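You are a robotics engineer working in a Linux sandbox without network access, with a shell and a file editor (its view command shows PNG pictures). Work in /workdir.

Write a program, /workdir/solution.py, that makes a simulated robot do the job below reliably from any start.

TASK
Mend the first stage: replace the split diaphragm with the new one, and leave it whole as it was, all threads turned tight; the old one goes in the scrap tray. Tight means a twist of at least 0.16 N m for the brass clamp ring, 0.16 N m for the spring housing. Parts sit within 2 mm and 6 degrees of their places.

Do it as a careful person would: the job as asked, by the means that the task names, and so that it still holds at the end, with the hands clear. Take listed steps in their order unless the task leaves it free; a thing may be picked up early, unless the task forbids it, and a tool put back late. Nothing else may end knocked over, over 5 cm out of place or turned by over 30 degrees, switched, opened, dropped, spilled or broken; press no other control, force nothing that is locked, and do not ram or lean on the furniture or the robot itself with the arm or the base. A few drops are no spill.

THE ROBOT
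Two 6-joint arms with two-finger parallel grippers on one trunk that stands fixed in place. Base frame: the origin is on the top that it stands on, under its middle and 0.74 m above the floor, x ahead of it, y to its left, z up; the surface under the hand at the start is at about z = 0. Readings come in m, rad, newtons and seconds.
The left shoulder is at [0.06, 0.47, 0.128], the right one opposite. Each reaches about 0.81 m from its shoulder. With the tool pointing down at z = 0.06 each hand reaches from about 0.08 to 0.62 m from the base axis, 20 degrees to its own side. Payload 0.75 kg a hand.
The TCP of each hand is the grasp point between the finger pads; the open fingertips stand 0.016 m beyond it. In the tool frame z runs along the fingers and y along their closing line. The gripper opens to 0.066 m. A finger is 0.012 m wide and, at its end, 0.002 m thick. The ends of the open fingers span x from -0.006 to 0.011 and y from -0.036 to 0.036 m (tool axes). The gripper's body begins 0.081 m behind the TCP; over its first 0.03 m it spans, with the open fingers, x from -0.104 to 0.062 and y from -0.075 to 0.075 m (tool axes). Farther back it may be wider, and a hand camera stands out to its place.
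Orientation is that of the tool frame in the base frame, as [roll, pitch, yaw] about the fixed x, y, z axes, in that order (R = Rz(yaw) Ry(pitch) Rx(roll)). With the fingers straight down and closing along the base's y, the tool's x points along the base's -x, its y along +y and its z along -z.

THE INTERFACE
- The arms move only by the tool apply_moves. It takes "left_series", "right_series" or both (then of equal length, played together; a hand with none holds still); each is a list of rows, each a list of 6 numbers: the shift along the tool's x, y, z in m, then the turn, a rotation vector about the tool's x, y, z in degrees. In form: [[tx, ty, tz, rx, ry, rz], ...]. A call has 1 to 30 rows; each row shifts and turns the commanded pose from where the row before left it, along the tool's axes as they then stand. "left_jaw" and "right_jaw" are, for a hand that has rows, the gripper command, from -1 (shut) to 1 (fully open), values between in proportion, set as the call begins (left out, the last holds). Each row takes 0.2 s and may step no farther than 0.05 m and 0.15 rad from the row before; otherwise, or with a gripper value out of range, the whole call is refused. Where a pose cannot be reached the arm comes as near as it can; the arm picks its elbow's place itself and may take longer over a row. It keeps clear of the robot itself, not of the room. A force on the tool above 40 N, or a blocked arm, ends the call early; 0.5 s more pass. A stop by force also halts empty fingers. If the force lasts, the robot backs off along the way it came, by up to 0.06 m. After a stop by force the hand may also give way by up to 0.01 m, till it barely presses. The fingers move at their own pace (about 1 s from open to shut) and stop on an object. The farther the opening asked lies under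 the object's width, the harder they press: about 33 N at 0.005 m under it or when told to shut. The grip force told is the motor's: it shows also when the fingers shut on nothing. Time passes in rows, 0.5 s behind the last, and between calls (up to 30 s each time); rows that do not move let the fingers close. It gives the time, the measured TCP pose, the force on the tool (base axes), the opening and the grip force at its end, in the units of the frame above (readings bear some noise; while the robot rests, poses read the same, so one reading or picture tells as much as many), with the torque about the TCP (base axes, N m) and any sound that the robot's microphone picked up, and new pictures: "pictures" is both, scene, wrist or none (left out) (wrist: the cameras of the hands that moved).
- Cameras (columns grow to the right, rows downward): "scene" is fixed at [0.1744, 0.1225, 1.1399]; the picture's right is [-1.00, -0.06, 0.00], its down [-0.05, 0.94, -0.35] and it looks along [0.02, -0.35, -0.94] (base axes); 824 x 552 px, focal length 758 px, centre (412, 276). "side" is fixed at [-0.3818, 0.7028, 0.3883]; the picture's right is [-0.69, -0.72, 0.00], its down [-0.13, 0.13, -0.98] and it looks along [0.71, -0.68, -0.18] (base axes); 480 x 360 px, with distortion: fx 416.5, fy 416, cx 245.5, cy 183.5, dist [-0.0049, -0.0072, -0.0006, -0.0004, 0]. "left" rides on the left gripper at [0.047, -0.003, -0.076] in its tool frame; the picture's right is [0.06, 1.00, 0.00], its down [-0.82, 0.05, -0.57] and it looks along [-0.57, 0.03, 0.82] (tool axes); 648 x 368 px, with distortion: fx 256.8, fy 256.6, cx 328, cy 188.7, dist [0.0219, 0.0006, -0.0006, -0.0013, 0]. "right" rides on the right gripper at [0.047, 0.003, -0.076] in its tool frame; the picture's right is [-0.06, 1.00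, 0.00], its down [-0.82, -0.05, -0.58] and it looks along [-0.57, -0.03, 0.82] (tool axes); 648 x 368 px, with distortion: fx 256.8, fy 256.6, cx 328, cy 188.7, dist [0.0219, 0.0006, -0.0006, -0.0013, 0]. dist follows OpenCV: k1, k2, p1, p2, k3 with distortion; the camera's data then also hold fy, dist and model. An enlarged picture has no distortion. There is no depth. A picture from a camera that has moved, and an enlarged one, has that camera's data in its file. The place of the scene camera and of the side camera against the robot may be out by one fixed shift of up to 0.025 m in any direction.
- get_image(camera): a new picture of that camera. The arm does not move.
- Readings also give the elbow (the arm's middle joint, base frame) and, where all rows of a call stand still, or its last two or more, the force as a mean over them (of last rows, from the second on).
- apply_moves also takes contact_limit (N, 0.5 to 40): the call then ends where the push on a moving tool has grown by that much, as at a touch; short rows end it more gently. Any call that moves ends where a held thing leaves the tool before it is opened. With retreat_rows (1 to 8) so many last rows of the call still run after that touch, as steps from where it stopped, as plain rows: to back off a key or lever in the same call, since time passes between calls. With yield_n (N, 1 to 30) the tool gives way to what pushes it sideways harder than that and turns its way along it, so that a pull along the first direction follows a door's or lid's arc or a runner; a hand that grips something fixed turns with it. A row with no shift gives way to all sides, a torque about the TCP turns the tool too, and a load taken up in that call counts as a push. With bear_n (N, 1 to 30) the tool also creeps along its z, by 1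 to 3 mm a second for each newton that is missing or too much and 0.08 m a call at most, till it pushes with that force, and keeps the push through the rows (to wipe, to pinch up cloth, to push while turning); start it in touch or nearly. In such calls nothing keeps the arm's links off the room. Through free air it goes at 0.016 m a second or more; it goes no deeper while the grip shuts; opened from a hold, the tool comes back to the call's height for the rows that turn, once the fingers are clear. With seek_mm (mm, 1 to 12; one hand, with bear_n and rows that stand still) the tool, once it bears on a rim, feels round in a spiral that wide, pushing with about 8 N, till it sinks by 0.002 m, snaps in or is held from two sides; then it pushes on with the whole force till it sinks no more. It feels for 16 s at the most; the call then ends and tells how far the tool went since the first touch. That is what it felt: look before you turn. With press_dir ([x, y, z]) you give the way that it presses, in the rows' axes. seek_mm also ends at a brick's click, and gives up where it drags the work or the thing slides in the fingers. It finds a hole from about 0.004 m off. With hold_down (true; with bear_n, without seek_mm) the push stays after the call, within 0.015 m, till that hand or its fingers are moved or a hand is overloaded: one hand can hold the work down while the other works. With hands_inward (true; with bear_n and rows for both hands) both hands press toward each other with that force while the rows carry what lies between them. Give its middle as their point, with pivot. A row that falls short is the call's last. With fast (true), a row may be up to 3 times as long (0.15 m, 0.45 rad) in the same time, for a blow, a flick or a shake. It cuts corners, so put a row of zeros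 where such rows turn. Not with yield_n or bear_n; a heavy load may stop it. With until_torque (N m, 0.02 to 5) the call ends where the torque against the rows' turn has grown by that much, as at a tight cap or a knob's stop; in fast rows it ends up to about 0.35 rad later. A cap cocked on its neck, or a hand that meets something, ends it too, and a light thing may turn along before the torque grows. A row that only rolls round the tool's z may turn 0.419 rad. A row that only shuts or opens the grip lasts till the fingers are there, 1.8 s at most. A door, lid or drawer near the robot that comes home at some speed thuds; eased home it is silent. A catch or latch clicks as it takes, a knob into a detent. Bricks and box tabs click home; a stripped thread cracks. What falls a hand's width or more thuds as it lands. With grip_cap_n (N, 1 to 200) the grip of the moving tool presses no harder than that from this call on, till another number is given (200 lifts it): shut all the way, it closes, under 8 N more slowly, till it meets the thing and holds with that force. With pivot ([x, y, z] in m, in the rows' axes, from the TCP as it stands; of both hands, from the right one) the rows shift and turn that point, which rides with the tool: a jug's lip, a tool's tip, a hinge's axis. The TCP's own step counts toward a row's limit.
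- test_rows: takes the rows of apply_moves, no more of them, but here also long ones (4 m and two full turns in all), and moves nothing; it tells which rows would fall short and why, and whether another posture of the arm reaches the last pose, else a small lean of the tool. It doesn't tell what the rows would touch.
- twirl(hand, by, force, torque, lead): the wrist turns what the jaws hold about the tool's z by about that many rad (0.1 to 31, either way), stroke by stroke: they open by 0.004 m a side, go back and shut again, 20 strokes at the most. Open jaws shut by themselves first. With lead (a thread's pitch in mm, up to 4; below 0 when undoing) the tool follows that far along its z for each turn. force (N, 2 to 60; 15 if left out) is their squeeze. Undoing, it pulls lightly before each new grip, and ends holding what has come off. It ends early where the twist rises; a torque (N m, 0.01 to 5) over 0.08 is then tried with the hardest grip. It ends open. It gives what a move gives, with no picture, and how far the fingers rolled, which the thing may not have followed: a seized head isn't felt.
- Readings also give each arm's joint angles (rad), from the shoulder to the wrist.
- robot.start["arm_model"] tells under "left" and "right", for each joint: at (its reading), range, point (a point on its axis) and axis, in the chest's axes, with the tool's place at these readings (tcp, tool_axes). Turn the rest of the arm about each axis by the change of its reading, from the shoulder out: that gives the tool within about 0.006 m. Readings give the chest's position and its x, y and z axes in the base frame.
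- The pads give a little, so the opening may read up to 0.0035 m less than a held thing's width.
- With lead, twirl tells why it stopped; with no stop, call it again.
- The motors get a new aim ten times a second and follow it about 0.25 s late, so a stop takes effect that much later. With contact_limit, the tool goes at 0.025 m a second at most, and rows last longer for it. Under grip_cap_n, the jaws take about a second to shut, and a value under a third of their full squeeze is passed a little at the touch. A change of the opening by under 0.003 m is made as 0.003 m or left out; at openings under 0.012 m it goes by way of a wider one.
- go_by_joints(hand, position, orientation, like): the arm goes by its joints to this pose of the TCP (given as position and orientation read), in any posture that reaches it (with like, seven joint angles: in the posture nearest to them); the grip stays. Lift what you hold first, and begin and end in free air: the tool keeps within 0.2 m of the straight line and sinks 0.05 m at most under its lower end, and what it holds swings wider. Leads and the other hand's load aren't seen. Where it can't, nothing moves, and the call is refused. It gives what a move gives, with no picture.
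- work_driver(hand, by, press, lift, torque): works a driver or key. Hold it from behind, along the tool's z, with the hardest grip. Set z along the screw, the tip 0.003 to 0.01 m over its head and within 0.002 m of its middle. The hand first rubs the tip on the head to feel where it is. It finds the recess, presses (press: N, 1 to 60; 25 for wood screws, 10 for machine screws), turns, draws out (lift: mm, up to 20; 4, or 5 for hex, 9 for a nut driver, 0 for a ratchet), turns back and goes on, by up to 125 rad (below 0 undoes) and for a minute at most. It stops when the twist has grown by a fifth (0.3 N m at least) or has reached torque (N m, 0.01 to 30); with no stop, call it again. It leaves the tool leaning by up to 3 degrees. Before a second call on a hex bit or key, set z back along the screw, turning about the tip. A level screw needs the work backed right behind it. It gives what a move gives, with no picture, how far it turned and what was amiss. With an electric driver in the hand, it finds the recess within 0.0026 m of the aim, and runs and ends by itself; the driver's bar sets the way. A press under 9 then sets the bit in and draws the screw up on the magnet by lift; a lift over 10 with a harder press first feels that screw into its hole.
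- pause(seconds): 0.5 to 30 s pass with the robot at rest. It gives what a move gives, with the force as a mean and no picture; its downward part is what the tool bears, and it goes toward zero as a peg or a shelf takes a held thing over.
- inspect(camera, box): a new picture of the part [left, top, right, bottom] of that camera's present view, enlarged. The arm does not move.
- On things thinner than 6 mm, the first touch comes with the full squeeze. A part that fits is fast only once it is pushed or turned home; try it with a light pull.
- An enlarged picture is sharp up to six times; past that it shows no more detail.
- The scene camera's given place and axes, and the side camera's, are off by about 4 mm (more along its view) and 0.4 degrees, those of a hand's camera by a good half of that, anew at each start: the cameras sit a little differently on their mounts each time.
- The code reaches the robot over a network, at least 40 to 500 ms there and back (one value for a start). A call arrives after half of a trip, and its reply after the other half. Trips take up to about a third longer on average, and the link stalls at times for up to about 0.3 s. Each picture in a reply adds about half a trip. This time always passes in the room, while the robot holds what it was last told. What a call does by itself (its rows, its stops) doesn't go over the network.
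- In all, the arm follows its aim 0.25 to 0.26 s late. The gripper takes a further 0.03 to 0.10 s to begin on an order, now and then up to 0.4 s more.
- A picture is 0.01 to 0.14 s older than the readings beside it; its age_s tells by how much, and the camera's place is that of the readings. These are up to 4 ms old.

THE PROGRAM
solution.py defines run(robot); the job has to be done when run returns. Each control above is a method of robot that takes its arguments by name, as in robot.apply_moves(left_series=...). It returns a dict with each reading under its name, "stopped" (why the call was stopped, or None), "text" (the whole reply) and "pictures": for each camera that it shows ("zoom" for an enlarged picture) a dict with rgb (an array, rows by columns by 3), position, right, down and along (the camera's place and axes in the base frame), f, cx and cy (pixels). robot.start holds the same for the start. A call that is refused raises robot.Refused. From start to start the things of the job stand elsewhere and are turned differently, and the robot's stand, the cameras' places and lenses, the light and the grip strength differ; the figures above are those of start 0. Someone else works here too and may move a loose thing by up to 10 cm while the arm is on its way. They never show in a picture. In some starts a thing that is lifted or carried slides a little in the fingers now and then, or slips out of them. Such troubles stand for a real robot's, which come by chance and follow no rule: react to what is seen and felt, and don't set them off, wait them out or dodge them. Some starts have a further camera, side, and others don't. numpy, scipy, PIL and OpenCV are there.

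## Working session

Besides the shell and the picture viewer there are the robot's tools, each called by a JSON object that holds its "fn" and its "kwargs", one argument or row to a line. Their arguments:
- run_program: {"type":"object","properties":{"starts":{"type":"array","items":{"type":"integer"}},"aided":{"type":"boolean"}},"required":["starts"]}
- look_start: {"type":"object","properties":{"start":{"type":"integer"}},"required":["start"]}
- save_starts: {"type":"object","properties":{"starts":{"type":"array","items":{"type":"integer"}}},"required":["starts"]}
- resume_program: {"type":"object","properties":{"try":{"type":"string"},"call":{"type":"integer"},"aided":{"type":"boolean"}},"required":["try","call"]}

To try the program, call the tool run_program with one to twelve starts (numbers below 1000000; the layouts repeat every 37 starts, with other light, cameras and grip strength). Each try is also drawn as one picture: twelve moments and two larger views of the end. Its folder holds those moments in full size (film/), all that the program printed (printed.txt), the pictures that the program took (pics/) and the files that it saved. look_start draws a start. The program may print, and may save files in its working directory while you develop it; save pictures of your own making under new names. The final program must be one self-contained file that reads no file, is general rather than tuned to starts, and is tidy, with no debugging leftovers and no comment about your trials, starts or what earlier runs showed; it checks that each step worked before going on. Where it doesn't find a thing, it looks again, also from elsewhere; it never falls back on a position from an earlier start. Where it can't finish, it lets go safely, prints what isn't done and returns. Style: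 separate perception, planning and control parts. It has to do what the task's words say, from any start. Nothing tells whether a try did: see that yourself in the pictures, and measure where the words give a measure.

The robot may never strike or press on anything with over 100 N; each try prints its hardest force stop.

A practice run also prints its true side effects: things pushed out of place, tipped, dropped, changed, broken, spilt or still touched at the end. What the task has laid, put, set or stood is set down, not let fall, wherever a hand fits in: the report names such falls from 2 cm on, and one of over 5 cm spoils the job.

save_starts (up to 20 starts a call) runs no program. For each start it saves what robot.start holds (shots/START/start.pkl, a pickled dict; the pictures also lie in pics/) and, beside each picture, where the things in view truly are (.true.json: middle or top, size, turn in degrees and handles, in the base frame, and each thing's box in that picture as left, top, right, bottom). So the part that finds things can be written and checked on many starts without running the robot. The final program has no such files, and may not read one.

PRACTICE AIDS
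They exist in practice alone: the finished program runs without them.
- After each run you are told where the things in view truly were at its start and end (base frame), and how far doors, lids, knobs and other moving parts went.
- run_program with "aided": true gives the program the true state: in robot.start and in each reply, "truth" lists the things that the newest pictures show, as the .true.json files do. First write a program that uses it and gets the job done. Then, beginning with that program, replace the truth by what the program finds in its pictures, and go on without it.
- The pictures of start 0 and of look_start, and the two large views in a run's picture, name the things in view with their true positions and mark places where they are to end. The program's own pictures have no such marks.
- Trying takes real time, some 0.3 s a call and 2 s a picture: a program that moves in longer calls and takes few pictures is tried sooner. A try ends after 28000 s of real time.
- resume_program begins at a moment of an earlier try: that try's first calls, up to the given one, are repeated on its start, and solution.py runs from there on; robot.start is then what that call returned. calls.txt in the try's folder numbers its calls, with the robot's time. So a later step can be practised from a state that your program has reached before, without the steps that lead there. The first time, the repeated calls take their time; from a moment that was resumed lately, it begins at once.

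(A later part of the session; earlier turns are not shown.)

```bash
cd /workdir && ls && cat src/a_geo.py src/b_see.py
```

```text
a1.py
a2.py
a3.py
a4.py
dev2.py
devlib.py
e1.py
e10.py
e11.py
e2.py
e3.py
e4.py
e5.py
e6.py
e7.py
e8.py
e9.py
last.sh
mont.py
off.py
pics
plot.py
runs
shots
solution.py
src
start0
t1.py
t2.py
t3.py
t4.py
t5.py
t6.py
t7.py
t8.py
vis.py
"""Replace the split diaphragm of a regulator's first stage, using the right arm.

The file has four parts: geometry, perception, planning and control.  The job at
the end strings them together.  Lengths are in metres and angles in radians.
"""
import itertools
from dataclasses import dataclass

import cv2
import numpy as np
from scipy.ndimage import gaussian_filter1d, map_coordinates
from scipy.optimize import least_squares
from scipy.spatial.transform import Rotation

MM = 1e-3
UP = np.array([0.0, 0.0, 1.0])


class Trouble(Exception):
    """A step could not be done."""


# =============================================================================
# Geometry
# =============================================================================

def turn(vector):
    """Rotation matrix of a rotation vector."""
    return cv2.Rodrigues(np.asarray(vector, float))[0]


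def turn_vector(matrix):
    return Rotation.from_matrix(matrix).as_rotvec()


def about_z(angle):
    return turn([0.0, 0.0, angle])


def pointing_down(yaw=0.0, lean=0.0):
    """Tool axes with the fingers down; at yaw 0 the camera is on the robot's side."""
    return about_z(yaw) @ turn([0.0, lean, 0.0]) @ np.diag([-1.0, 1.0, -1.0])


def at_height(xy, z):
    return np.array([xy[0], xy[1], z], float)


def norm(vector):
    return float(np.linalg.norm(vector))


class Chain:
    """Kinematics of the six moving joints of the right arm, in the base frame."""

    MOVING = [0, 1, 3, 4, 5, 6]

    def __init__(self, start):
        model = start["arm_model"]["right"]
        chest = np.array(start["chest position"], float)
        self.home = np.array(model["at"], float)[self.MOVING]
        self.points = np.array(model["point"], float)[self.MOVING] + chest
        axes = np.array(model["axis"], float)[self.MOVING]
        self.axes = axes / np.linalg.norm(axes, axis=1, keepdims=True)
        self.tcp = np.array(model["tcp"], float) + chest
        self.tool = Rotation.from_matrix(np.array(model["tool_axes"], float).T).as_matrix()

    def _walk(self, joints):
        rot, shift, frames = np.eye(3), np.zeros(3), []
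        for point, axis, angle in zip(self.points, self.axes, joints - self.home):
            frames.append((rot @ point + shift, rot @ axis))
            step = turn(axis * angle)
            shift = shift + rot @ (point - step @ point)
            rot = rot @ step
        return rot @ self.tcp + shift, rot @ self.tool, frames

    def forward(self, joints):
        return self._walk(joints)[:2]

    def jacobian(self, joints, point=(0.0, 0.0, 0.0)):
        """Motion of a point that rides with the tool, and the tool's turn, per joint."""
        tcp, axes, frames = self._walk(joints)
        origins, directions = (np.array(column) for column in zip(*frames))
        return np.vstack([np.cross(directions, tcp + axes @ point - origins).T, directions.T])

    def inverse(self, position, axes, seed):
        joints = np.array(seed, float)
        for _ in range(40):
            tcp, now = self.forward(joints)
            error = np.r_[position - tcp, turn_vector(axes @ now.T)]
            if norm(error) < 1e-7:
                return joints
            step = np.linalg.lstsq(self.jacobian(joints), error, rcond=1e-6)[0]
            joints += step * min(1.0, 0.4 / np.abs(step).max())
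        raise Trouble("a pose is out of the arm's reach")


# =============================================================================
# Perception
# =============================================================================

PLATE_HALF = np.array([72.0, 58.0]) * MM
PLATE_TOP = 17.5 * MM
HOUSING_TOP = 143.3 * MM
HOUSING_HOLE = 3.8 * MM
FINGERTIP = 16.0 * MM
# One open finger's outline near its end as the camera sees it: from, to, outward (tool frame, mm).
FINGER_OUTLINE = [((8.7, 33.0, 16.0), (-0.9, 33.0, 16.0), (0, -1, 0)),
                  ((-0.9, 33.0, 16.0), (-2.8, 33.2, 10.0), (-1, 0, 0)),
                  ((8.5, 35.3, 16.0), (7.2, 40.0, 16.0), (1, 0, 0))]

RED = (1.0, 0.0, 0.0)
BRIGHT = (0.33, 0.34, 0.33)
WARM = (1.0, 0.0, -1.0)


def picture_pose(picture):
    axes = np.array([picture["right"], picture["down"], picture["along"]], float).T
    return np.array(picture["position"], float), Rotation.from_matrix(axes).as_matrix()


def sample(image, pixels):
    return map_coordinates(image, [pixels[..., 1], pixels[..., 0]], order=1, mode="nearest")


def soften(gaps, scale):
    """Residuals whose squares grow only slowly beyond scale, so that stray edges count little."""
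    return np.sign(gaps) * scale * np.sqrt(np.log1p((gaps / scale) ** 2))


class Rig:
    """The arm and its camera as they truly are.

    The errors are six joint offsets, the camera's shift and turn on its seat, and a lift.
    """

    SPREAD = np.r_[1e-5, 0.004, 0.004, 0.08, 0.08, 0.08, [2.5 * MM] * 3, [0.004] * 3, 1.5 * MM]

    def __init__(self, chain, reading):
        self.chain = chain
        tcp, axes = read_pose(reading)
        place, view = picture_pose(reading["pictures"]["right"])
        self.seat = axes.T @ (place - tcp), axes.T @ view
        self.errors = np.zeros(13)
        self.whole_view = View(reading["pictures"]["right"], self, chain.home)

    @property
    def offsets(self):
        return self.errors[:6]

    def joints_of(self, picture, seed):
        """The joint readings at which a picture was taken."""
        place, view = picture_pose(picture)
        axes = view @ self.seat[1].T
        return self.chain.inverse(place - axes @ self.seat[0], axes, seed)

    def tool(self, joints):
        tcp, axes = self.chain.forward(joints + self.offsets)
        return tcp + self.errors[12] * UP, axes

    def joints_for(self, tcp, axes, seed):
        return self.chain.inverse(tcp - self.errors[12] * UP, axes, seed + self.offsets) - self.offsets

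    def camera_in_tool(self):
        return self.seat[0] + self.errors[6:9], turn(self.errors[9:12]) @ self.seat[1]

    def camera(self, joints):
        tcp, axes = self.tool(joints)
        place, view = self.camera_in_tool()
        return tcp + axes @ place, axes @ view


def read_pose(reading):
    return (np.array(reading["right_position"], float),
            Rotation.from_euler("xyz", reading["right_orientation"]).as_matrix())


class View:
    """A picture of the hand camera, placed by the rig."""

    def __init__(self, picture, rig, seed):
        self.rgb = np.asarray(picture["rgb"], np.float32)
        self.focal = np.array([picture["f"], picture.get("fy", picture["f"])], float)
        self.centre = np.array([picture["cx"], picture["cy"]], float) - 0.5
        self.distortion = picture.get("dist")
        self.rig = rig
        self.joints = rig.joints_of(picture, seed)
        self.place()

    def place(self):
        self.position, self.axes = self.rig.camera(self.joints)

    def from_tool(self, points):
        tcp, axes = self.rig.tool(self.joints)
        return tcp + np.asarray(points) @ axes.T

    def project(self, points):
        local = (np.asarray(points) - self.position) @ self.axes
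        depth = np.maximum(local[..., 2], 1e-3)
        x, y = local[..., 0] / depth, local[..., 1] / depth
        if self.distortion is not None:
            k1, k2, p1, p2, k3 = self.distortion
            r = np.minimum(x * x + y * y, 4.0)
            gain = 1 + r * (k1 + r * (k2 + r * k3))
            x, y = (x * gain + 2 * p1 * x * y + p2 * (r + 2 * x * x),
                    y * gain + 2 * p2 * x * y + p1 * (r + 2 * y * y))
        return np.stack([x, y], -1) * self.focal + self.centre

    def shows(self, pixels, margin=3):
        rows, columns = self.rgb.shape[:2]
        return ((pixels[..., 0] > margin) & (pixels[..., 0] < columns - 1 - margin)
                & (pixels[..., 1] > margin) & (pixels[..., 1] < rows - 1 - margin))

    def channel(self, mix):
        return self.rgb @ np.array(mix, np.float32)

    def lightness(self):
        return np.log(self.channel(BRIGHT) + 12.0)

    def warmth(self):
        """About 0.35 on wood, 0 on white and grey, and -0.2 on the holder's plate."""
        return self.channel(WARM) / (self.rgb[..., 0] + self.rgb[..., 2] + 20.0)

    def normals(self, points, along, outward):
        """Pixels of an outline's points and its outward normals in the picture."""
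        pixels = self.project(points)
        tangent = self.project(points + 1e-5 * along) - pixels
        normal = np.stack([tangent[:, 1], -tangent[:, 0]], -1)
        normal /= np.linalg.norm(normal, axis=1, keepdims=True) + 1e-12
        side = np.sum((self.project(points + 1e-5 * outward) - pixels) * normal, axis=1)
        return pixels, normal * np.where(side < 0, -1.0, 1.0)[:, None]

    def trace(self, image, pixels, normals, span):
        """Where the image rises most steeply along each normal, within span (an angle)."""
        reach = max(span * self.focal[0], 2.5)
        steps = np.arange(-reach - 2, reach + 2, 0.2)
        profile = sample(image, pixels[:, None] + steps[None, :, None] * normals[:, None])
        slope = gaussian_filter1d(profile, 5, axis=1, order=1)[:, 10:-10] * 5
        best = slope.argmax(axis=1)
        edges = pixels + steps[10:-10][best][:, None] * normals
        inside = (best > 0) & (best < slope.shape[1] - 1) & self.shows(edges)
        return edges, np.where(inside, slope.max(axis=1), 0.0)

    def from_above(self, image, low, high, z, cell):
        """The image spread on a level plane, and which of its cells are in view."""
        x, y = np.meshgrid(np.arange(low[0], high[0], cell), np.arange(low[1], high[1], cell), indexing="ij")
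        points = np.stack([x, y, np.full_like(x, z)], -1)
        pixels = self.project(points)
        return sample(image, pixels), self.shows(pixels), points


class Edges:
    """Edge points found in a view, with the model points that they belong to."""

    def __init__(self, view, model, edges, normals, good):
        self.view, self.model = view, model[good]
        self.edges, self.normals, self.good = edges[good], normals[good], good

    def misfit(self, points):
        """Distances of the placed model points from their edges, in mrad."""
        gap = np.sum((self.view.project(points) - self.edges) * self.normals, axis=1)
        return 1e3 * gap / self.view.focal[0]


def on_holder(holder, points):
    """Points of the holder's own frame in the base frame; holder is (x, y, yaw)."""
    return points @ about_z(holder[2]).T + [holder[0], holder[1], 0.0]


def ring_points(radius, z, count=72, arc=np.pi, middle=0.0):
    """Points of a level circle about the z axis, and their outward directions."""
    angles = middle + arc * np.linspace(-1, 1, count, endpoint=False)
    outward = np.stack([np.cos(angles), np.sin(angles), np.zeros(count)], -1)
    return radius * outward + z * UP, outward


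def spot_plate(view, low, high):
    """Rough (x, y, yaw) of the holder: the best match of a bluish rectangle on wood."""
    cell = 3 * MM
    warmth, seen, points = view.from_above(view.warmth(), low, high, PLATE_TOP, cell)
    plate = np.where(seen, np.clip((0.12 - warmth) / 0.2, -1.0, 1.0), 0.0).astype(np.float32)
    plate[sample(view.channel(BRIGHT), view.project(points)) > 150] = -1.0
    u, v = np.meshgrid(*[np.arange(-38, 39) * cell] * 2, indexing="ij")
    best = (0.0, None)
    for yaw in np.arange(0, np.pi, 0.06):
        c, s = np.cos(yaw), np.sin(yaw)
        out = np.maximum(abs(c * u + s * v) - PLATE_HALF[0], abs(c * v - s * u) - PLATE_HALF[1])
        inner, outer = (out < 0) & (out > -25 * MM), (out > 0) & (out < 18 * MM)
        stencil = (inner / inner.sum() - outer / outer.sum()).astype(np.float32)
        score = cv2.filter2D(plate, -1, stencil, borderType=cv2.BORDER_CONSTANT)
        peak = np.unravel_index(score.argmax(), score.shape)
        if score[peak] > best[0]:
            best = (score[peak], np.r_[points[peak][:2], yaw])
    return best[1] if best[0] > 0.8 else None


def plate_edges(view, holder, span):
    """The plate's upper edges, where they stand against the wood."""
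    spread = np.linspace(-0.9, 0.9, 30)[:, None]
    sides = np.array([[1.0, 0, 0], [-1.0, 0, 0], [0, 1.0, 0], [0, -1.0, 0]])
    half = np.r_[PLATE_HALF, 0.0]
    model = np.vstack([(side + spread * np.cross(UP, side)) * half + PLATE_TOP * UP for side in sides])
    points = on_holder(holder, model)
    outward = np.repeat(sides, len(spread), axis=0) @ about_z(holder[2]).T
    pixels, normals = view.normals(points, np.cross(UP, outward), outward)
    edges, strength = view.trace(view.channel(WARM), pixels, normals, span)
    beside = normals * max(2.5, 0.008 * view.focal[0])
    warmth = view.warmth()
    good = ((strength > 3) & (sample(warmth, edges - beside) < 0.0) & (sample(warmth, edges + beside) > 0.12)
            & (np.sum((view.position - points) * outward, axis=1) < span * 0.2))
    return Edges(view, model, edges, normals, good)


def housing_edges(view, holder, span):
    """The rim of the black hole in the housing's top."""
    model, outward = ring_points(HOUSING_HOLE, HOUSING_TOP, 40)
    outward = outward @ about_z(holder[2]).T
    pixels, normals = view.normals(on_holder(holder, model), np.cross(UP, outward), outward)
    edges, strength = view.trace(view.lightness(), pixels, normals, span)
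    return Edges(view, model, edges, normals, strength > 0.05)


def finger_edges(view, span):
    """The outlines of the two open fingertips against a lighter ground."""
    model, along, outward = [], [], []
    for side in (-1.0, 1.0):
        for start, end, out in FINGER_OUTLINE:
            start, end, out = (np.array(v) * [1.0, side, 1.0] * MM for v in (start, end, out))
            for share in np.linspace(0.15, 0.85, 12):
                model.append(start + share * (end - start))
                along.append((end - start) / norm(end - start))
                outward.append(out / MM)
    model = np.array(model)
    axes = view.rig.tool(view.joints)[1]
    pixels, normals = view.normals(view.from_tool(model), np.array(along) @ axes.T, np.array(outward) @ axes.T)
    edges, strength = view.trace(np.log(view.channel(RED) + 30.0), pixels, normals, span)
    return Edges(view, model, edges, normals, strength > 0.05)


def calibrate(rig, holder, views, finger_view=None, spans=(0.02, 0.01)):
    """Fit the rig's errors and the holder's place to views of the closed first stage.

    Returns the holder's place and the share of the expected edge points that fit.
    """
    everything = views + ([finger_view] if finger_view else [])
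    for span in spans:
        for view in everything:
            view.place()
        fixed = [plate_edges(view, holder, span) for view in views]
        if span < 0.035:
            fixed += [housing_edges(view, holder, span) for view in views]
        fingers = [finger_edges(finger_view, span)] if finger_view else []

        def gaps(values):
            rig.errors = values[:13]
            for view in everything:
                view.place()
            parts = [found.misfit(on_holder(values[13:], found.model)) for found in fixed]
            parts += [found.misfit(found.view.from_tool(found.model)) for found in fingers] * 2
            return np.concatenate(parts)

        def costs(values):
            return np.r_[soften(gaps(values), 100 * span) / (250 * span), values[:13] / Rig.SPREAD]

        values = least_squares(costs, np.r_[rig.errors, holder], max_nfev=25,
                               x_scale=np.r_[Rig.SPREAD, 0.02, 0.02, 0.1]).x
        fitting, holder = np.sum(np.abs(gaps(values)) < 2.5), values[13:]
    return holder, fitting / (110.0 * len(views) + 144 * len(fingers))
```

```bash
cd /workdir && cat src/c_plan.py src/d_ctl.py src/z_dev.py e9.py
```

```text
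# =============================================================================
# Planning
# =============================================================================

@dataclass(frozen=True)
class Part:
    """A part of the first stage.  Heights are those of its underside over the table."""
    name: str
    radius: float
    height: float
    seat: float          # where it sits when all is put together
    entry: float         # where, coming down, it begins to go into or over what is below
    below: float         # the top of what is below it
    width: float         # between the fingers
    hold: float          # fingertips over its underside
    pitch: float = 0.0   # of its thread

    @property
    def grip_point(self):
        """Its underside's middle in the tool frame: on the roll axis if it is to be turned."""
        return np.array([0.7 * MM if self.pitch else 3.9 * MM, 0.0, FINGERTIP + self.hold])


def part(name, *millimetres):
    return Part(name, *(value * MM for value in millimetres))


DIAPHRAGM = part("diaphragm", 13, 13, 85, 90, 90, 8, 7.7)
THRUST_RING = part("thrust ring", 12.5, 8, 88, 90, 98, 25, 4.0)
CLAMP_RING = part("clamp ring", 19, 18, 82, 90, 98, 38, 3.0, 1.5)
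PAD = part("spring pad", 8.5, 18, 94, 100, 100, 10, 10.5)
SPRING = part("spring with its guide", 10, 36, 102, 112, 112, 18, 4.0)
HOUSING = part("spring housing", 24, 71.3, 72, 82, 138, 48, 14.0, 1.5)
STACK = [HOUSING, SPRING, PAD, CLAMP_RING, THRUST_RING]

# The hand as boxes, each from a height over the fingertips up: height, tool x from, to, half y.
HAND = np.array([(0, -12, 16, 40), (20, -16, 22, 55), (45, -25, 30, 70),
                 (65, -30, 70, 78), (93, -107, 70, 78)]) * MM
TRAY_RADIUS, TRAY_RIM, TRAY_FLOOR = 66 * MM, 23 * MM, 4 * MM


@dataclass
class Obstacle:
    place: np.ndarray
    radius: float
    height: float


def hand_clearance(place, yaw, tip_height, obstacles):
    """The least level distance between the hand over this place and the obstacles."""
    least, axes = 1.0, pointing_down(yaw)
    for obstacle in obstacles:
        x, y, _ = axes.T @ at_height(obstacle.place[:2] - place[:2], 0.0)
        for start, back, front, half in HAND:
            if tip_height + start < obstacle.height + 5 * MM:
                least = min(least, np.hypot(max(back - x, x - front, 0), max(abs(y) - half, 0)) - obstacle.radius)
    return least


def radial_yaw(chain, place):
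    """The yaw at which the fingers close across the arm, the way in which it moves most exactly."""
    away = place[:2] - chain.points[0][:2]
    return float(np.arctan2(away[1], away[0]))


def fixed_obstacles(chain, holder):
    return [Obstacle(holder[:2], 26 * MM, 0.145), Obstacle(holder[:2], 70 * MM, 0.075),
            Obstacle(holder[:2], norm(PLATE_HALF), PLATE_TOP),
            Obstacle(chain.points[0][:2], 0.105, 0.12), Obstacle(np.zeros(2), 0.09, 0.4)]


def parking_spots(chain, holder, thing, obstacles, taken):
    """Spots where a part can stand and be taken again, nearest to the holder first.

    taken maps the other parts to their spots, which have to stay within the hand's reach.
    """
    others = [Obstacle(spot, other.radius, other.height) for other, spot in taken.items()]
    grid = [np.array([x, y]) for x in np.arange(0.12, 0.30, 0.01) for y in np.arange(-0.28, 0.0, 0.01)]
    for spot in sorted(grid, key=lambda xy: norm(xy - holder[:2])):
        itself = [Obstacle(spot, thing.radius, thing.height)]
        if (all(norm(spot - o.place[:2]) > thing.radius + o.radius + 12 * MM for o in obstacles + others)
                and hand_clearance(spot, radial_yaw(chain, spot), thing.hold, obstacles + others) > 10 * MM
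                and all(hand_clearance(place, radial_yaw(chain, place), other.hold, itself) > 10 * MM
                        for other, place in taken.items())):
            yield spot


# =============================================================================
# Control
# =============================================================================

FULL_OPENING = 66.0 * MM
ROLL_LIMIT = 2.88
EXACT = (0.35 * MM, 0.35 * MM, 1.0 * MM)


class Arm:
    """Moves the true tool to wanted poses, in spite of the joints' offsets and friction.

    A joint follows its command only once that lies a certain play ahead of it, so each
    command is the wanted reading plus the joint's sag plus its play on the side to which
    it has to go.  The sag is learnt anew from every move through free air.
    """

    PLAY = np.array([2.5, 15.0, 8.5, 2.5, 5.5, 4.0]) * 1e-3
    LATTICE = np.array(list(itertools.product(np.linspace(-1, 1, 17), repeat=3)))

    def __init__(self, robot):
        self.robot = robot
        self.chain = Chain(robot.start)
        self.rig = Rig(self.chain, robot.start)
        self._note(robot.start)
        self.command = self.joints.copy()
        self.sag = np.zeros(6)
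        self.side = np.zeros(6)

    # ---- readings ----

    def _note(self, reading):
        self.reading = reading
        angles = np.array(reading["right_joint angles"], float)[Chain.MOVING]
        tcp, axes = read_pose(reading)
        halfway = turn(turn_vector(self.chain.forward(angles)[1] @ axes.T) / 2) @ axes
        self.joints = self.chain.inverse(tcp, halfway, angles)

    @property
    def opening(self):
        return self.reading["right_gripper_width"]

    @property
    def axes(self):
        return self.rig.tool(self.joints)[1]

    def where(self, point=(0.0, 0.0, 0.0)):
        """The place of a point that rides with the tool."""
        tcp, axes = self.rig.tool(self.joints)
        return tcp + axes @ point

    def in_tool(self, place):
        return self.axes.T @ (place - self.where())

    @property
    def yaw(self):
        ahead, rough = -self.axes[:, 0], self.joints[0] - self.joints[5]
        return rough + (np.arctan2(ahead[1], ahead[0]) - rough + np.pi) % (2 * np.pi) - np.pi

    # ---- pictures ----

    def look(self, points=None):
        """A picture of the hand camera; given points, enlarged so that it just shows them."""
        if points is None:
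            picture = self.robot.get_image(camera="right")["pictures"]["right"]
        else:
            picture = self.robot.inspect(camera="right", box=self._box(points))["pictures"]["zoom"]
        view = View(picture, self.rig, self.joints)
        self.joints = view.joints
        return view

    def _box(self, points):
        whole = self.rig.whole_view
        whole.joints = self.joints
        whole.place()
        size = np.array(whole.rgb.shape[1::-1], float)
        pixels = np.clip(whole.project(points), 0, size)
        low, high = pixels.min(axis=0), pixels.max(axis=0)
        half = size / 2 * np.clip(((high - low + 16) / size).max(), 1 / 6, 0.98)
        middle = np.clip((low + high) / 2, half, size - half)
        return [float(v) for v in np.r_[middle - half, middle + half]]

    # ---- commands ----

    def _send(self, commands, opening=None, **options):
        """Play joint commands as rows; returns why the robot stopped, or None."""
        if opening is not None:
            options["right_jaw"] = float(np.clip(2 * opening / FULL_OPENING - 1, -1, 1))
        position, axes = self.chain.forward(self.command)
        rows, last = [], self.command
        for command in commands:
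            goal, goal_axes = self.chain.forward(command)
            shift, twist = axes.T @ (goal - position), turn_vector(axes.T @ goal_axes)
            if norm(command[:5] - last[:5]) < 1e-9:
                shift, twist = np.zeros(3), UP * (command[5] - last[5])
            rows.append([float(v) for v in np.r_[shift, np.degrees(twist)]])
            position, axes, last = goal, goal_axes, command
        for first in range(0, len(rows), 30):
            self._note(self.robot.apply_moves(right_series=rows[first:first + 30], **options))
            stopped = self.reading["stopped"] or ("out of reach" if "out of reach" in self.reading["text"] else None)
            if stopped:
                self.command = self.joints + self.sag
                return stopped
        self.command = last
        return None

    def _learn(self, before, pushed):
        """After a free move: a joint that was pushed along trails by just its play."""
        lag = self.command - self.joints - self.sag
        moved = pushed & ((self.joints - before) * self.side > 0.0015)
        self.sag += lag - np.where(moved, self.side * self.PLAY, np.clip(lag, -self.PLAY, self.PLAY))

    def _follow(self, path, free=True, rest=1, **options):
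        """Take the joints through these readings."""
        commands, command, held, pushed = [], self.command.copy(), self.joints.copy(), np.zeros(6, bool)
        before = held
        for wanted in path:
            step = wanted - held
            goes = np.abs(step) > np.where(np.sign(step) == self.side, 1e-6, 0.1 * self.PLAY)
            before = np.where(goes & (np.sign(step) != self.side), held, before)
            self.side = np.where(goes, np.sign(step), self.side)
            held = np.where(goes, wanted, held)
            command = np.where(goes, wanted + self.sag + self.side * self.PLAY, command)
            commands.append(command)
            pushed |= goes
        stopped = self._send(commands + [command] * rest, **options)
        if free and not stopped:
            self._learn(before, pushed)
        return stopped

    def travel(self, places, yaw=None, lean=0.0, point=(0.0, 0.0, 0.0), pace=0.04, **options):
        """Take a point of the tool along straight lines through the places."""
        yaw = self.yaw if yaw is None else yaw
        path, joints = [], self.joints
        if abs(yaw - self.yaw) > 0.5:
            goal = np.clip(joints[5] + self.yaw - yaw, -ROLL_LIMIT, ROLL_LIMIT)
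            count = int(abs(goal - joints[5]) / 0.38) + 1
            path = [np.r_[joints[:5], roll] for roll in np.linspace(joints[5], goal, count + 1)[1:]]
            joints = path[-1]
        place, axes = self.rig.tool(joints)
        place, last_axes = place + axes @ point, pointing_down(yaw, lean)
        for goal in np.atleast_2d(places):
            twist = turn_vector(last_axes @ axes.T)
            count = int(max(norm(goal - place) / pace, norm(twist) / 0.09)) + 1
            shares = np.cumsum([0.5] + [1.0] * (count - 1) + [0.5]) / count if count > 1 else [1.0]
            for share in shares:
                between = turn(share * twist) @ axes
                joints = self.rig.joints_for(place + share * (goal - place) - between @ point, between, joints)
                path.append(joints)
            place, axes = goal, last_axes
        return self._follow(path, **options)

    def step(self, place, point, leeway=EXACT, free=True, **options):
        """A short, exact move: the plain shift that, by the joints' play, ends nearest.

        The leeway tells, along each of the tool's axes, how large a miss is all right.
        """
        scale = np.zeros((5, 6))
        scale[:3, :3], scale[3:, 3:5] = self.axes.T / np.array(leeway)[:, None], np.eye(2) / 0.025
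        effect = scale @ self.chain.jacobian(self.joints + self.rig.offsets, point)
        glide = np.linalg.inv(self.chain.jacobian(self.command))[:, :3]
        lag = self.command - self.joints - self.sag
        shift = straight = place - self.where(point)
        wanted = scale @ np.r_[straight, turn_vector(pointing_down(self.yaw) @ self.axes.T)]
        reversal = (0.25 * self.PLAY * np.linalg.norm(effect, axis=0)) ** 2
        for size in (8 * MM, 2.5 * MM, 0.6 * MM):
            shifts = shift + size * self.LATTICE
            ahead = lag + shifts @ glide.T
            moves = ahead - np.clip(ahead, -self.PLAY, self.PLAY)
            costs = (np.sum((moves @ effect.T - wanted) ** 2, axis=1) + (moves * self.side < 0) @ reversal
                     + np.sum((shifts - straight) ** 2, axis=1) / (10 * MM) ** 2)
            shift, move = shifts[costs.argmin()], moves[costs.argmin()]
        before = self.joints
        self.side = np.where(move != 0, np.sign(move), self.side)
        stopped = self.shift(shift, **options)
        if free and not stopped:
            self._learn(before, move != 0)
        return stopped

    def shift(self, shift, **options):
        """Shift the command as it is, without turning it."""
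        position, axes = self.chain.forward(self.command)
        count = int(norm(shift) / (3 * MM)) + 1
        commands = [self.chain.inverse(position + shift * (k + 1) / count, axes, self.command) for k in range(count)]
        return self._send(commands + commands[-1:], **options)

    def is_at(self, place, point, leeway):
        return bool(np.all(np.abs(self.in_tool(place) - point) < leeway))

    def approach(self, place, point, leeway=EXACT, **options):
        """Come down on a place in ever shorter steps; tells whether it got within the leeway."""
        for height in (10 * MM, 5 * MM, 2 * MM):
            if self.where(point)[2] - place[2] > height + 2 * MM:
                self.step(place + height * UP, point, **options)
        for _ in range(4):
            if self.is_at(place, point, leeway):
                return True
            self.step(place, point, leeway, **options)
        return self.is_at(place, point, leeway)

    def roll(self, angle, rise=0.0, pace=0.38, **options):
        """Turn the tool about its own axis, and let it rise meanwhile."""
        count = int(abs(angle) / pace) + 1
        row = [0.0, 0.0, float(-rise / count), 0.0, 0.0, float(np.degrees(angle / count))]
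        position, axes = self.chain.forward(self.command)
        self._note(self.robot.apply_moves(right_series=[row] * count, **options))
        self.command = self.chain.inverse(position - rise * axes[:, 2], axes, self.command)
        self.command[5] = self.joints[5] + self.sag[5] if self.reading["stopped"] else self.command[5] + angle
        return self.reading["stopped"]

    def relax(self, rows=1, **options):
        """Put the command amid each joint's play, so that the tool presses on nothing."""
        return self._send([self.joints + self.sag] * rows, **options)

    def can_reach(self, tcp, yaw):
        """Ask the robot whether the tool can come down on this place."""
        position, axes = self.chain.forward(self.command)
        rows = []
        for height in (0.12, 0.06, 0.0):
            goal, goal_axes = self.chain.forward(self.rig.joints_for(tcp + height * UP, pointing_down(yaw), self.joints))
            rows.append([float(v) for v in np.r_[axes.T @ (goal - position), np.degrees(turn_vector(axes.T @ goal_axes))]])
            position, axes = goal, goal_axes
        return "fall short" not in self.robot.test_rows(right_series=rows)["text"]

    def set_jaws(self, opening, **options):
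        return self._send([self.command], opening=opening, **options)


import pickle, contextlib, traceback
np.set_printoptions(precision=3, suppress=True, linewidth=200)
class Log:
    def __init__(self, robot):
        self._r=robot; self.start=robot.start; self.Refused=robot.Refused; self.log=[('start',{},self._strip(robot.start))]; self.n=0; self.truth={}; self.last=robot.start; self._tr(robot.start)
    def _tr(self,r):
        for t in r.get('truth',[]) or []: self.truth[t['name']]=t
    def _strip(self,r):
        d={k:v for k,v in r.items() if k!='pictures'}
        d['pictures']={c:{k:v for k,v in p.items() if k!='rgb'} for c,p in (r.get('pictures') or {}).items()}
        return d
    def __getattr__(self,name):
        f=getattr(self._r,name)
        def g(**k):
            r=f(**k); self.n+=1; self._tr(r)
            d=self._strip(r); a=getattr(self,'_arm',None) if '_arm' in self.__dict__ else None
            if a is not None: d['rig']=a.rig.errors.copy()
            self.log.append((name,k,d))
            for c,p in (r.get('pictures') or {}).items(): cv2.imwrite(f'c{self.n:03d}_{c}.png',p['rgb'][:,:,::-1])
            if 'right_position' in r: self.last=r
            return r
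        return g
    def save(self): pickle.dump(self.log,open('log.pkl','wb'))
def extra(r):
    return ' | '.join(l for l in r['text'].split('\n') if not l.startswith(('left_','right_','chest','time_s','right joints','truth')))[:300]
def tell(a,tag,point=(0,0,0)):
    r=a.reading; rv=np.degrees(turn_vector(a.axes@pointing_down(a.yaw).T))
    print(f"#{a.robot.n} {tag} t={r['time_s']} p={(a.where(point)*1e3).round(1)} tilt={rv[:2].round(1)} yaw={np.degrees(a.yaw):.0f} F={r['right_contact_force']} Tz={r['right_torque'][2]} w={r['right_gripper_width']} g={r['right_grasp_force']} {r['stopped'] or ''} {extra(r)}")
def run(robot):
    r=Log(robot)
    with open('out.txt','w') as f, contextlib.redirect_stdout(f):
        try: main(r)
        except Exception: traceback.print_exc(file=f)
        finally: r.save()
def plate_corners(holder):
    c=np.array([[1,1,0],[1,-1,0],[-1,1,0],[-1,-1,0]])*np.r_[PLATE_HALF+0.004,0]+PLATE_TOP*UP
    return on_holder(holder,np.vstack([c,ring_points(0.02,HOUSING_TOP,8)[0]]))
def main(r):
    a=Arm(r); r._arm=a; rig=a.rig
    a.travel([0.27,-0.33,0.27],0.0,0.25); tell(a,'survey')
    v=a.look(); h=spot_plate(v,(0.08,-0.62),(0.48,-0.02)); print(h)
    h,s=calibrate(rig,h,[v],spans=(0.08,0.05,0.03,0.015)); print(h,s,np.degrees(rig.offsets))
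    V=[a.look(plate_corners(h))]
    def cal(sp):
        hh,s=calibrate(rig,h,V,spans=sp); print(len(V),hh,round(s,2),np.degrees(rig.offsets),rig.errors[6:9]*1e3,np.degrees(rig.errors[9:])); return hh
    h=cal((0.02,0.01))
    for yaw,back,z in ((1.7,0.04,0.2),(-1.7,0.04,0.2),(0,0.025,0.175)):
        a.travel(at_height(h,z)-back*about_z(yaw)[:,0],yaw); tell(a,'view')
        V.append(a.look(plate_corners(h))); h=cal((0.06,0.03,0.015,0.008))
    a.travel([[h[0]-0.05,h[1]+0.1,0.18],[0.19,h[1]+0.19,0.16]],-0.5); tell(a,'view')
    V.append(a.look(plate_corners(h))); h=cal((0.04,0.02,0.01,0.005))
    a.travel([0.19,-0.10,0.13],0)
    T=lambda P: a.where()+np.array(P)*1e-3@a.axes.T
    a.look(T([[10,-40,16],[-4,40,16]])); a.look(T([[3,-33,16]])); a.look(T([[3,33,16]]))
    a.travel([0.19,-0.10,0.05],0,opening=0.02); a.look(T([[10,-12,16],[-4,12,16]]))
    a.approach(np.array([0.19,-0.10,0.021]),0); tell(a,'hover')
    for z in (0.018,0.016,0.014,0.012,0.010):
        a.step(np.array([0.19,-0.10,z]),0,free=False) if z>0.017 else a._send([a.command+np.linalg.solve(a.chain.jacobian(a.joints+rig.offsets),[0,0,-0.002,0,0,0])]*2); tell(a,'touch')
    a.travel([0.19,-0.10,0.06],0)
    rng=np.random.default_rng(0); D=[]
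    o=a._follow
    def spy(path,**k):
        q0=a.joints.copy(); s0=a.side.copy(); g0=a.sag.copy(); x=o(path,**k); D.append((q0,path[-1],a.joints.copy(),s0,a.side.copy(),g0,a.command.copy(),a.reading['time_s'])); return x
    a._follow=spy
    for i in range(8):
        p=np.array([rng.uniform(0.15,0.22),rng.uniform(-0.2,-0.05),rng.uniform(0.06,0.11)]); rest=1+i%2
        a.travel(p+0.025*UP,0,rest=rest); n=r.n; e0=(a.where()-p)*1e3
        a.approach(p,0,rest=rest); e1=(a.where()-p)*1e3; n=r.n-n
        a._send([a.command]*3); e2=(a.where()-p)*1e3
        a.step(p-0.005*UP,0,rest=rest); e3=(a.where()-p)*1e3
        a.travel(p+0.005*UP,0,rest=rest); e4=(a.where()-p)*1e3
        print('servo',rest,n,e0.round(1),e1.round(1),e2.round(1),e3.round(1),e4.round(1),np.degrees(turn_vector(a.axes@pointing_down().T)).round(1))
    pickle.dump(D,open('D.pkl','wb'))
```

```bash
cd /workdir && cat off.py plot.py mont.py last.sh; ls runs; nproc
```

```text
# offline helpers on top of src
import pickle,sys,glob,time
exec(''.join(open(f).read() for f in sorted(glob.glob('/workdir/src/[a-e]_*.py'))))
np.set_printoptions(precision=3, suppress=True, linewidth=170)
from mont import montage
def load(run):
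    L=pickle.load(open(f'/workdir/runs/{run}/log.pkl','rb'))
    if 'right' in L[0][2]['pictures']: L[0][2]['pictures']['right']['rgb']=np.zeros((368,648,3),np.uint8)
    return L
def pic(run,L,i):
    P=L[i][2]['pictures']; name=list(P)[0]; d=dict(P[name]); d['rgb']=cv2.imread(f'/workdir/runs/{run}/c{i:03d}_{name}.png')[:,:,::-1]; return d
def seedq(L,i):
    while 'right_joint angles' not in L[i][2]: i-=1
    return np.array(L[i][2]['right_joint angles'])[Chain.MOVING]
def getview(run,L,i,rig): return View(pic(run,L,i),rig,seedq(L,i))
def draw(im,uv,col=(0,255,0),s=1,r=12):
    for u in np.asarray(uv).reshape(-1,2):
        if np.all(np.abs(u)<5000): cv2.circle(im,(int((u[0]+.5)*s*16-8),int((u[1]+.5)*s*16-8)),r,col,-1,cv2.LINE_AA,4)
def bgr(v,s=1):
    im=np.clip(v.rgb[:,:,::-1],0,255).astype(np.uint8).copy()
    return cv2.resize(im,None,fx=s,fy=s,interpolation=cv2.INTER_CUBIC) if s!=1 else im
def hit(v,uv,z):
    n=(np.asarray(uv,float)-v.centre)/v.focal
    if v.distortion is not None: n=cv2.undistortPoints(n.reshape(-1,1,2),np.eye(3),np.array(v.distortion,float)).reshape(n.shape)
    d=np.concatenate([n,np.ones(n.shape[:-1]+(1,))],-1)@v.axes.T
    return v.position+d*((z-v.position[2])/d[...,2:3])
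def truth(r): return {t['name']:t for t in r.get('truth',[])}
import numpy as np, cv2
COL=[(0,0,255),(0,160,0),(255,0,0),(0,160,255),(200,0,200),(160,160,0),(0,0,0),(120,120,120),(80,40,160),(255,140,100)]
def plot(x,y,c=None,xl=None,yl=None,w=360,h=300,grid=(10,10),title='',line=False,diag=False):
    x=np.asarray(x,float); y=np.asarray(y,float); xl=xl or (x.min(),x.max()); yl=yl or (y.min(),y.max())
    im=np.full((h,w,3),255,np.uint8); P=lambda a,b:(int((a-xl[0])/(xl[1]-xl[0])*(w-1)),int((yl[1]-b)/(yl[1]-yl[0])*(h-1)))
    for g in np.arange(np.ceil(xl[0]/grid[0])*grid[0],xl[1],grid[0]):
        cv2.line(im,P(g,yl[0]),P(g,yl[1]),(120,)*3 if abs(g)<1e-9 else (220,)*3); cv2.putText(im,f'{g:g}',(P(g,0)[0]+1,h-3),0,.33,(0,0,0))
    for g in np.arange(np.ceil(yl[0]/grid[1])*grid[1],yl[1],grid[1]):
        cv2.line(im,P(xl[0],g),P(xl[1],g),(120,)*3 if abs(g)<1e-9 else (220,)*3); cv2.putText(im,f'{round(g,4):g}',(1,P(0,g)[1]-1),0,.33,(0,0,0))
    if diag: cv2.line(im,P(0,0),P(100,100),(150,)*3)
    for i in range(len(x)):
        k=COL[int(c[i])%10] if c is not None else COL[0]
        cv2.circle(im,P(x[i],y[i]),2,k,-1)
        if line and i and (c is None or c[i]==c[i-1]): cv2.line(im,P(x[i-1],y[i-1]),P(x[i],y[i]),k)
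    cv2.putText(im,title,(40,14),0,.45,(0,0,0)); cv2.rectangle(im,(0,0),(w-1,h-1),(0,0,0)); return im
def sheet(ims,cols,out='pics/m.png'):
    ims=ims+[ims[0]*0]*(-len(ims)%cols); cv2.imwrite(out,np.vstack([np.hstack(ims[i:i+cols]) for i in range(0,len(ims),cols)]))
import sys, cv2, numpy as np
def montage(files, out, cols=4, w=480, labels=None):
    ims=[]
    for i,f in enumerate(files):
        im=cv2.imread(f) if isinstance(f,str) else f
        if im is None: im=np.zeros((300,480,3),np.uint8)
        h=int(im.shape[0]*w/im.shape[1]); im=cv2.resize(im,(w,h),interpolation=cv2.INTER_AREA)
        lab = labels[i] if labels else (f.split('/')[-1][:-4] if isinstance(f,str) else str(i))
        cv2.putText(im,str(lab),(3,14),0,0.45,(0,255,255),1)
        ims.append(im)
    H=max(i.shape[0] for i in ims)
    rows=(len(ims)+cols-1)//cols
    M=np.zeros((rows*H,cols*w,3),np.uint8)
    for i,im in enumerate(ims):
        M[(i//cols)*H:(i//cols)*H+im.shape[0],(i%cols)*w:(i%cols+1)*w]=im
    cv2.imwrite(out,M)
if __name__=='__main__':
    montage(sys.argv[4:],sys.argv[1],int(sys.argv[2]),int(sys.argv[3]))
#!/bin/bash
d=$(ls -td runs/*/ | head -1); echo $d; cut -c1-${W:-420} $d/out.txt; python3 mont.py pics/m.png ${1:-3} ${2:-520} $d/c[0-9]*.png
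001_start0
003_start0
004_start0
004_start1
004_start2
005_start0
006_start0
007_start0
008_start0
009_start0
010_start0
011_start3
011_start4
011_start5
011_start7
012_start0
012_start1
012_start2
012_start3
012_start4
012_start5
012_start6
012_start7
012_start8
012_start9
013_start0
013_start1
014_start0
014_start1
014_start9
2
```

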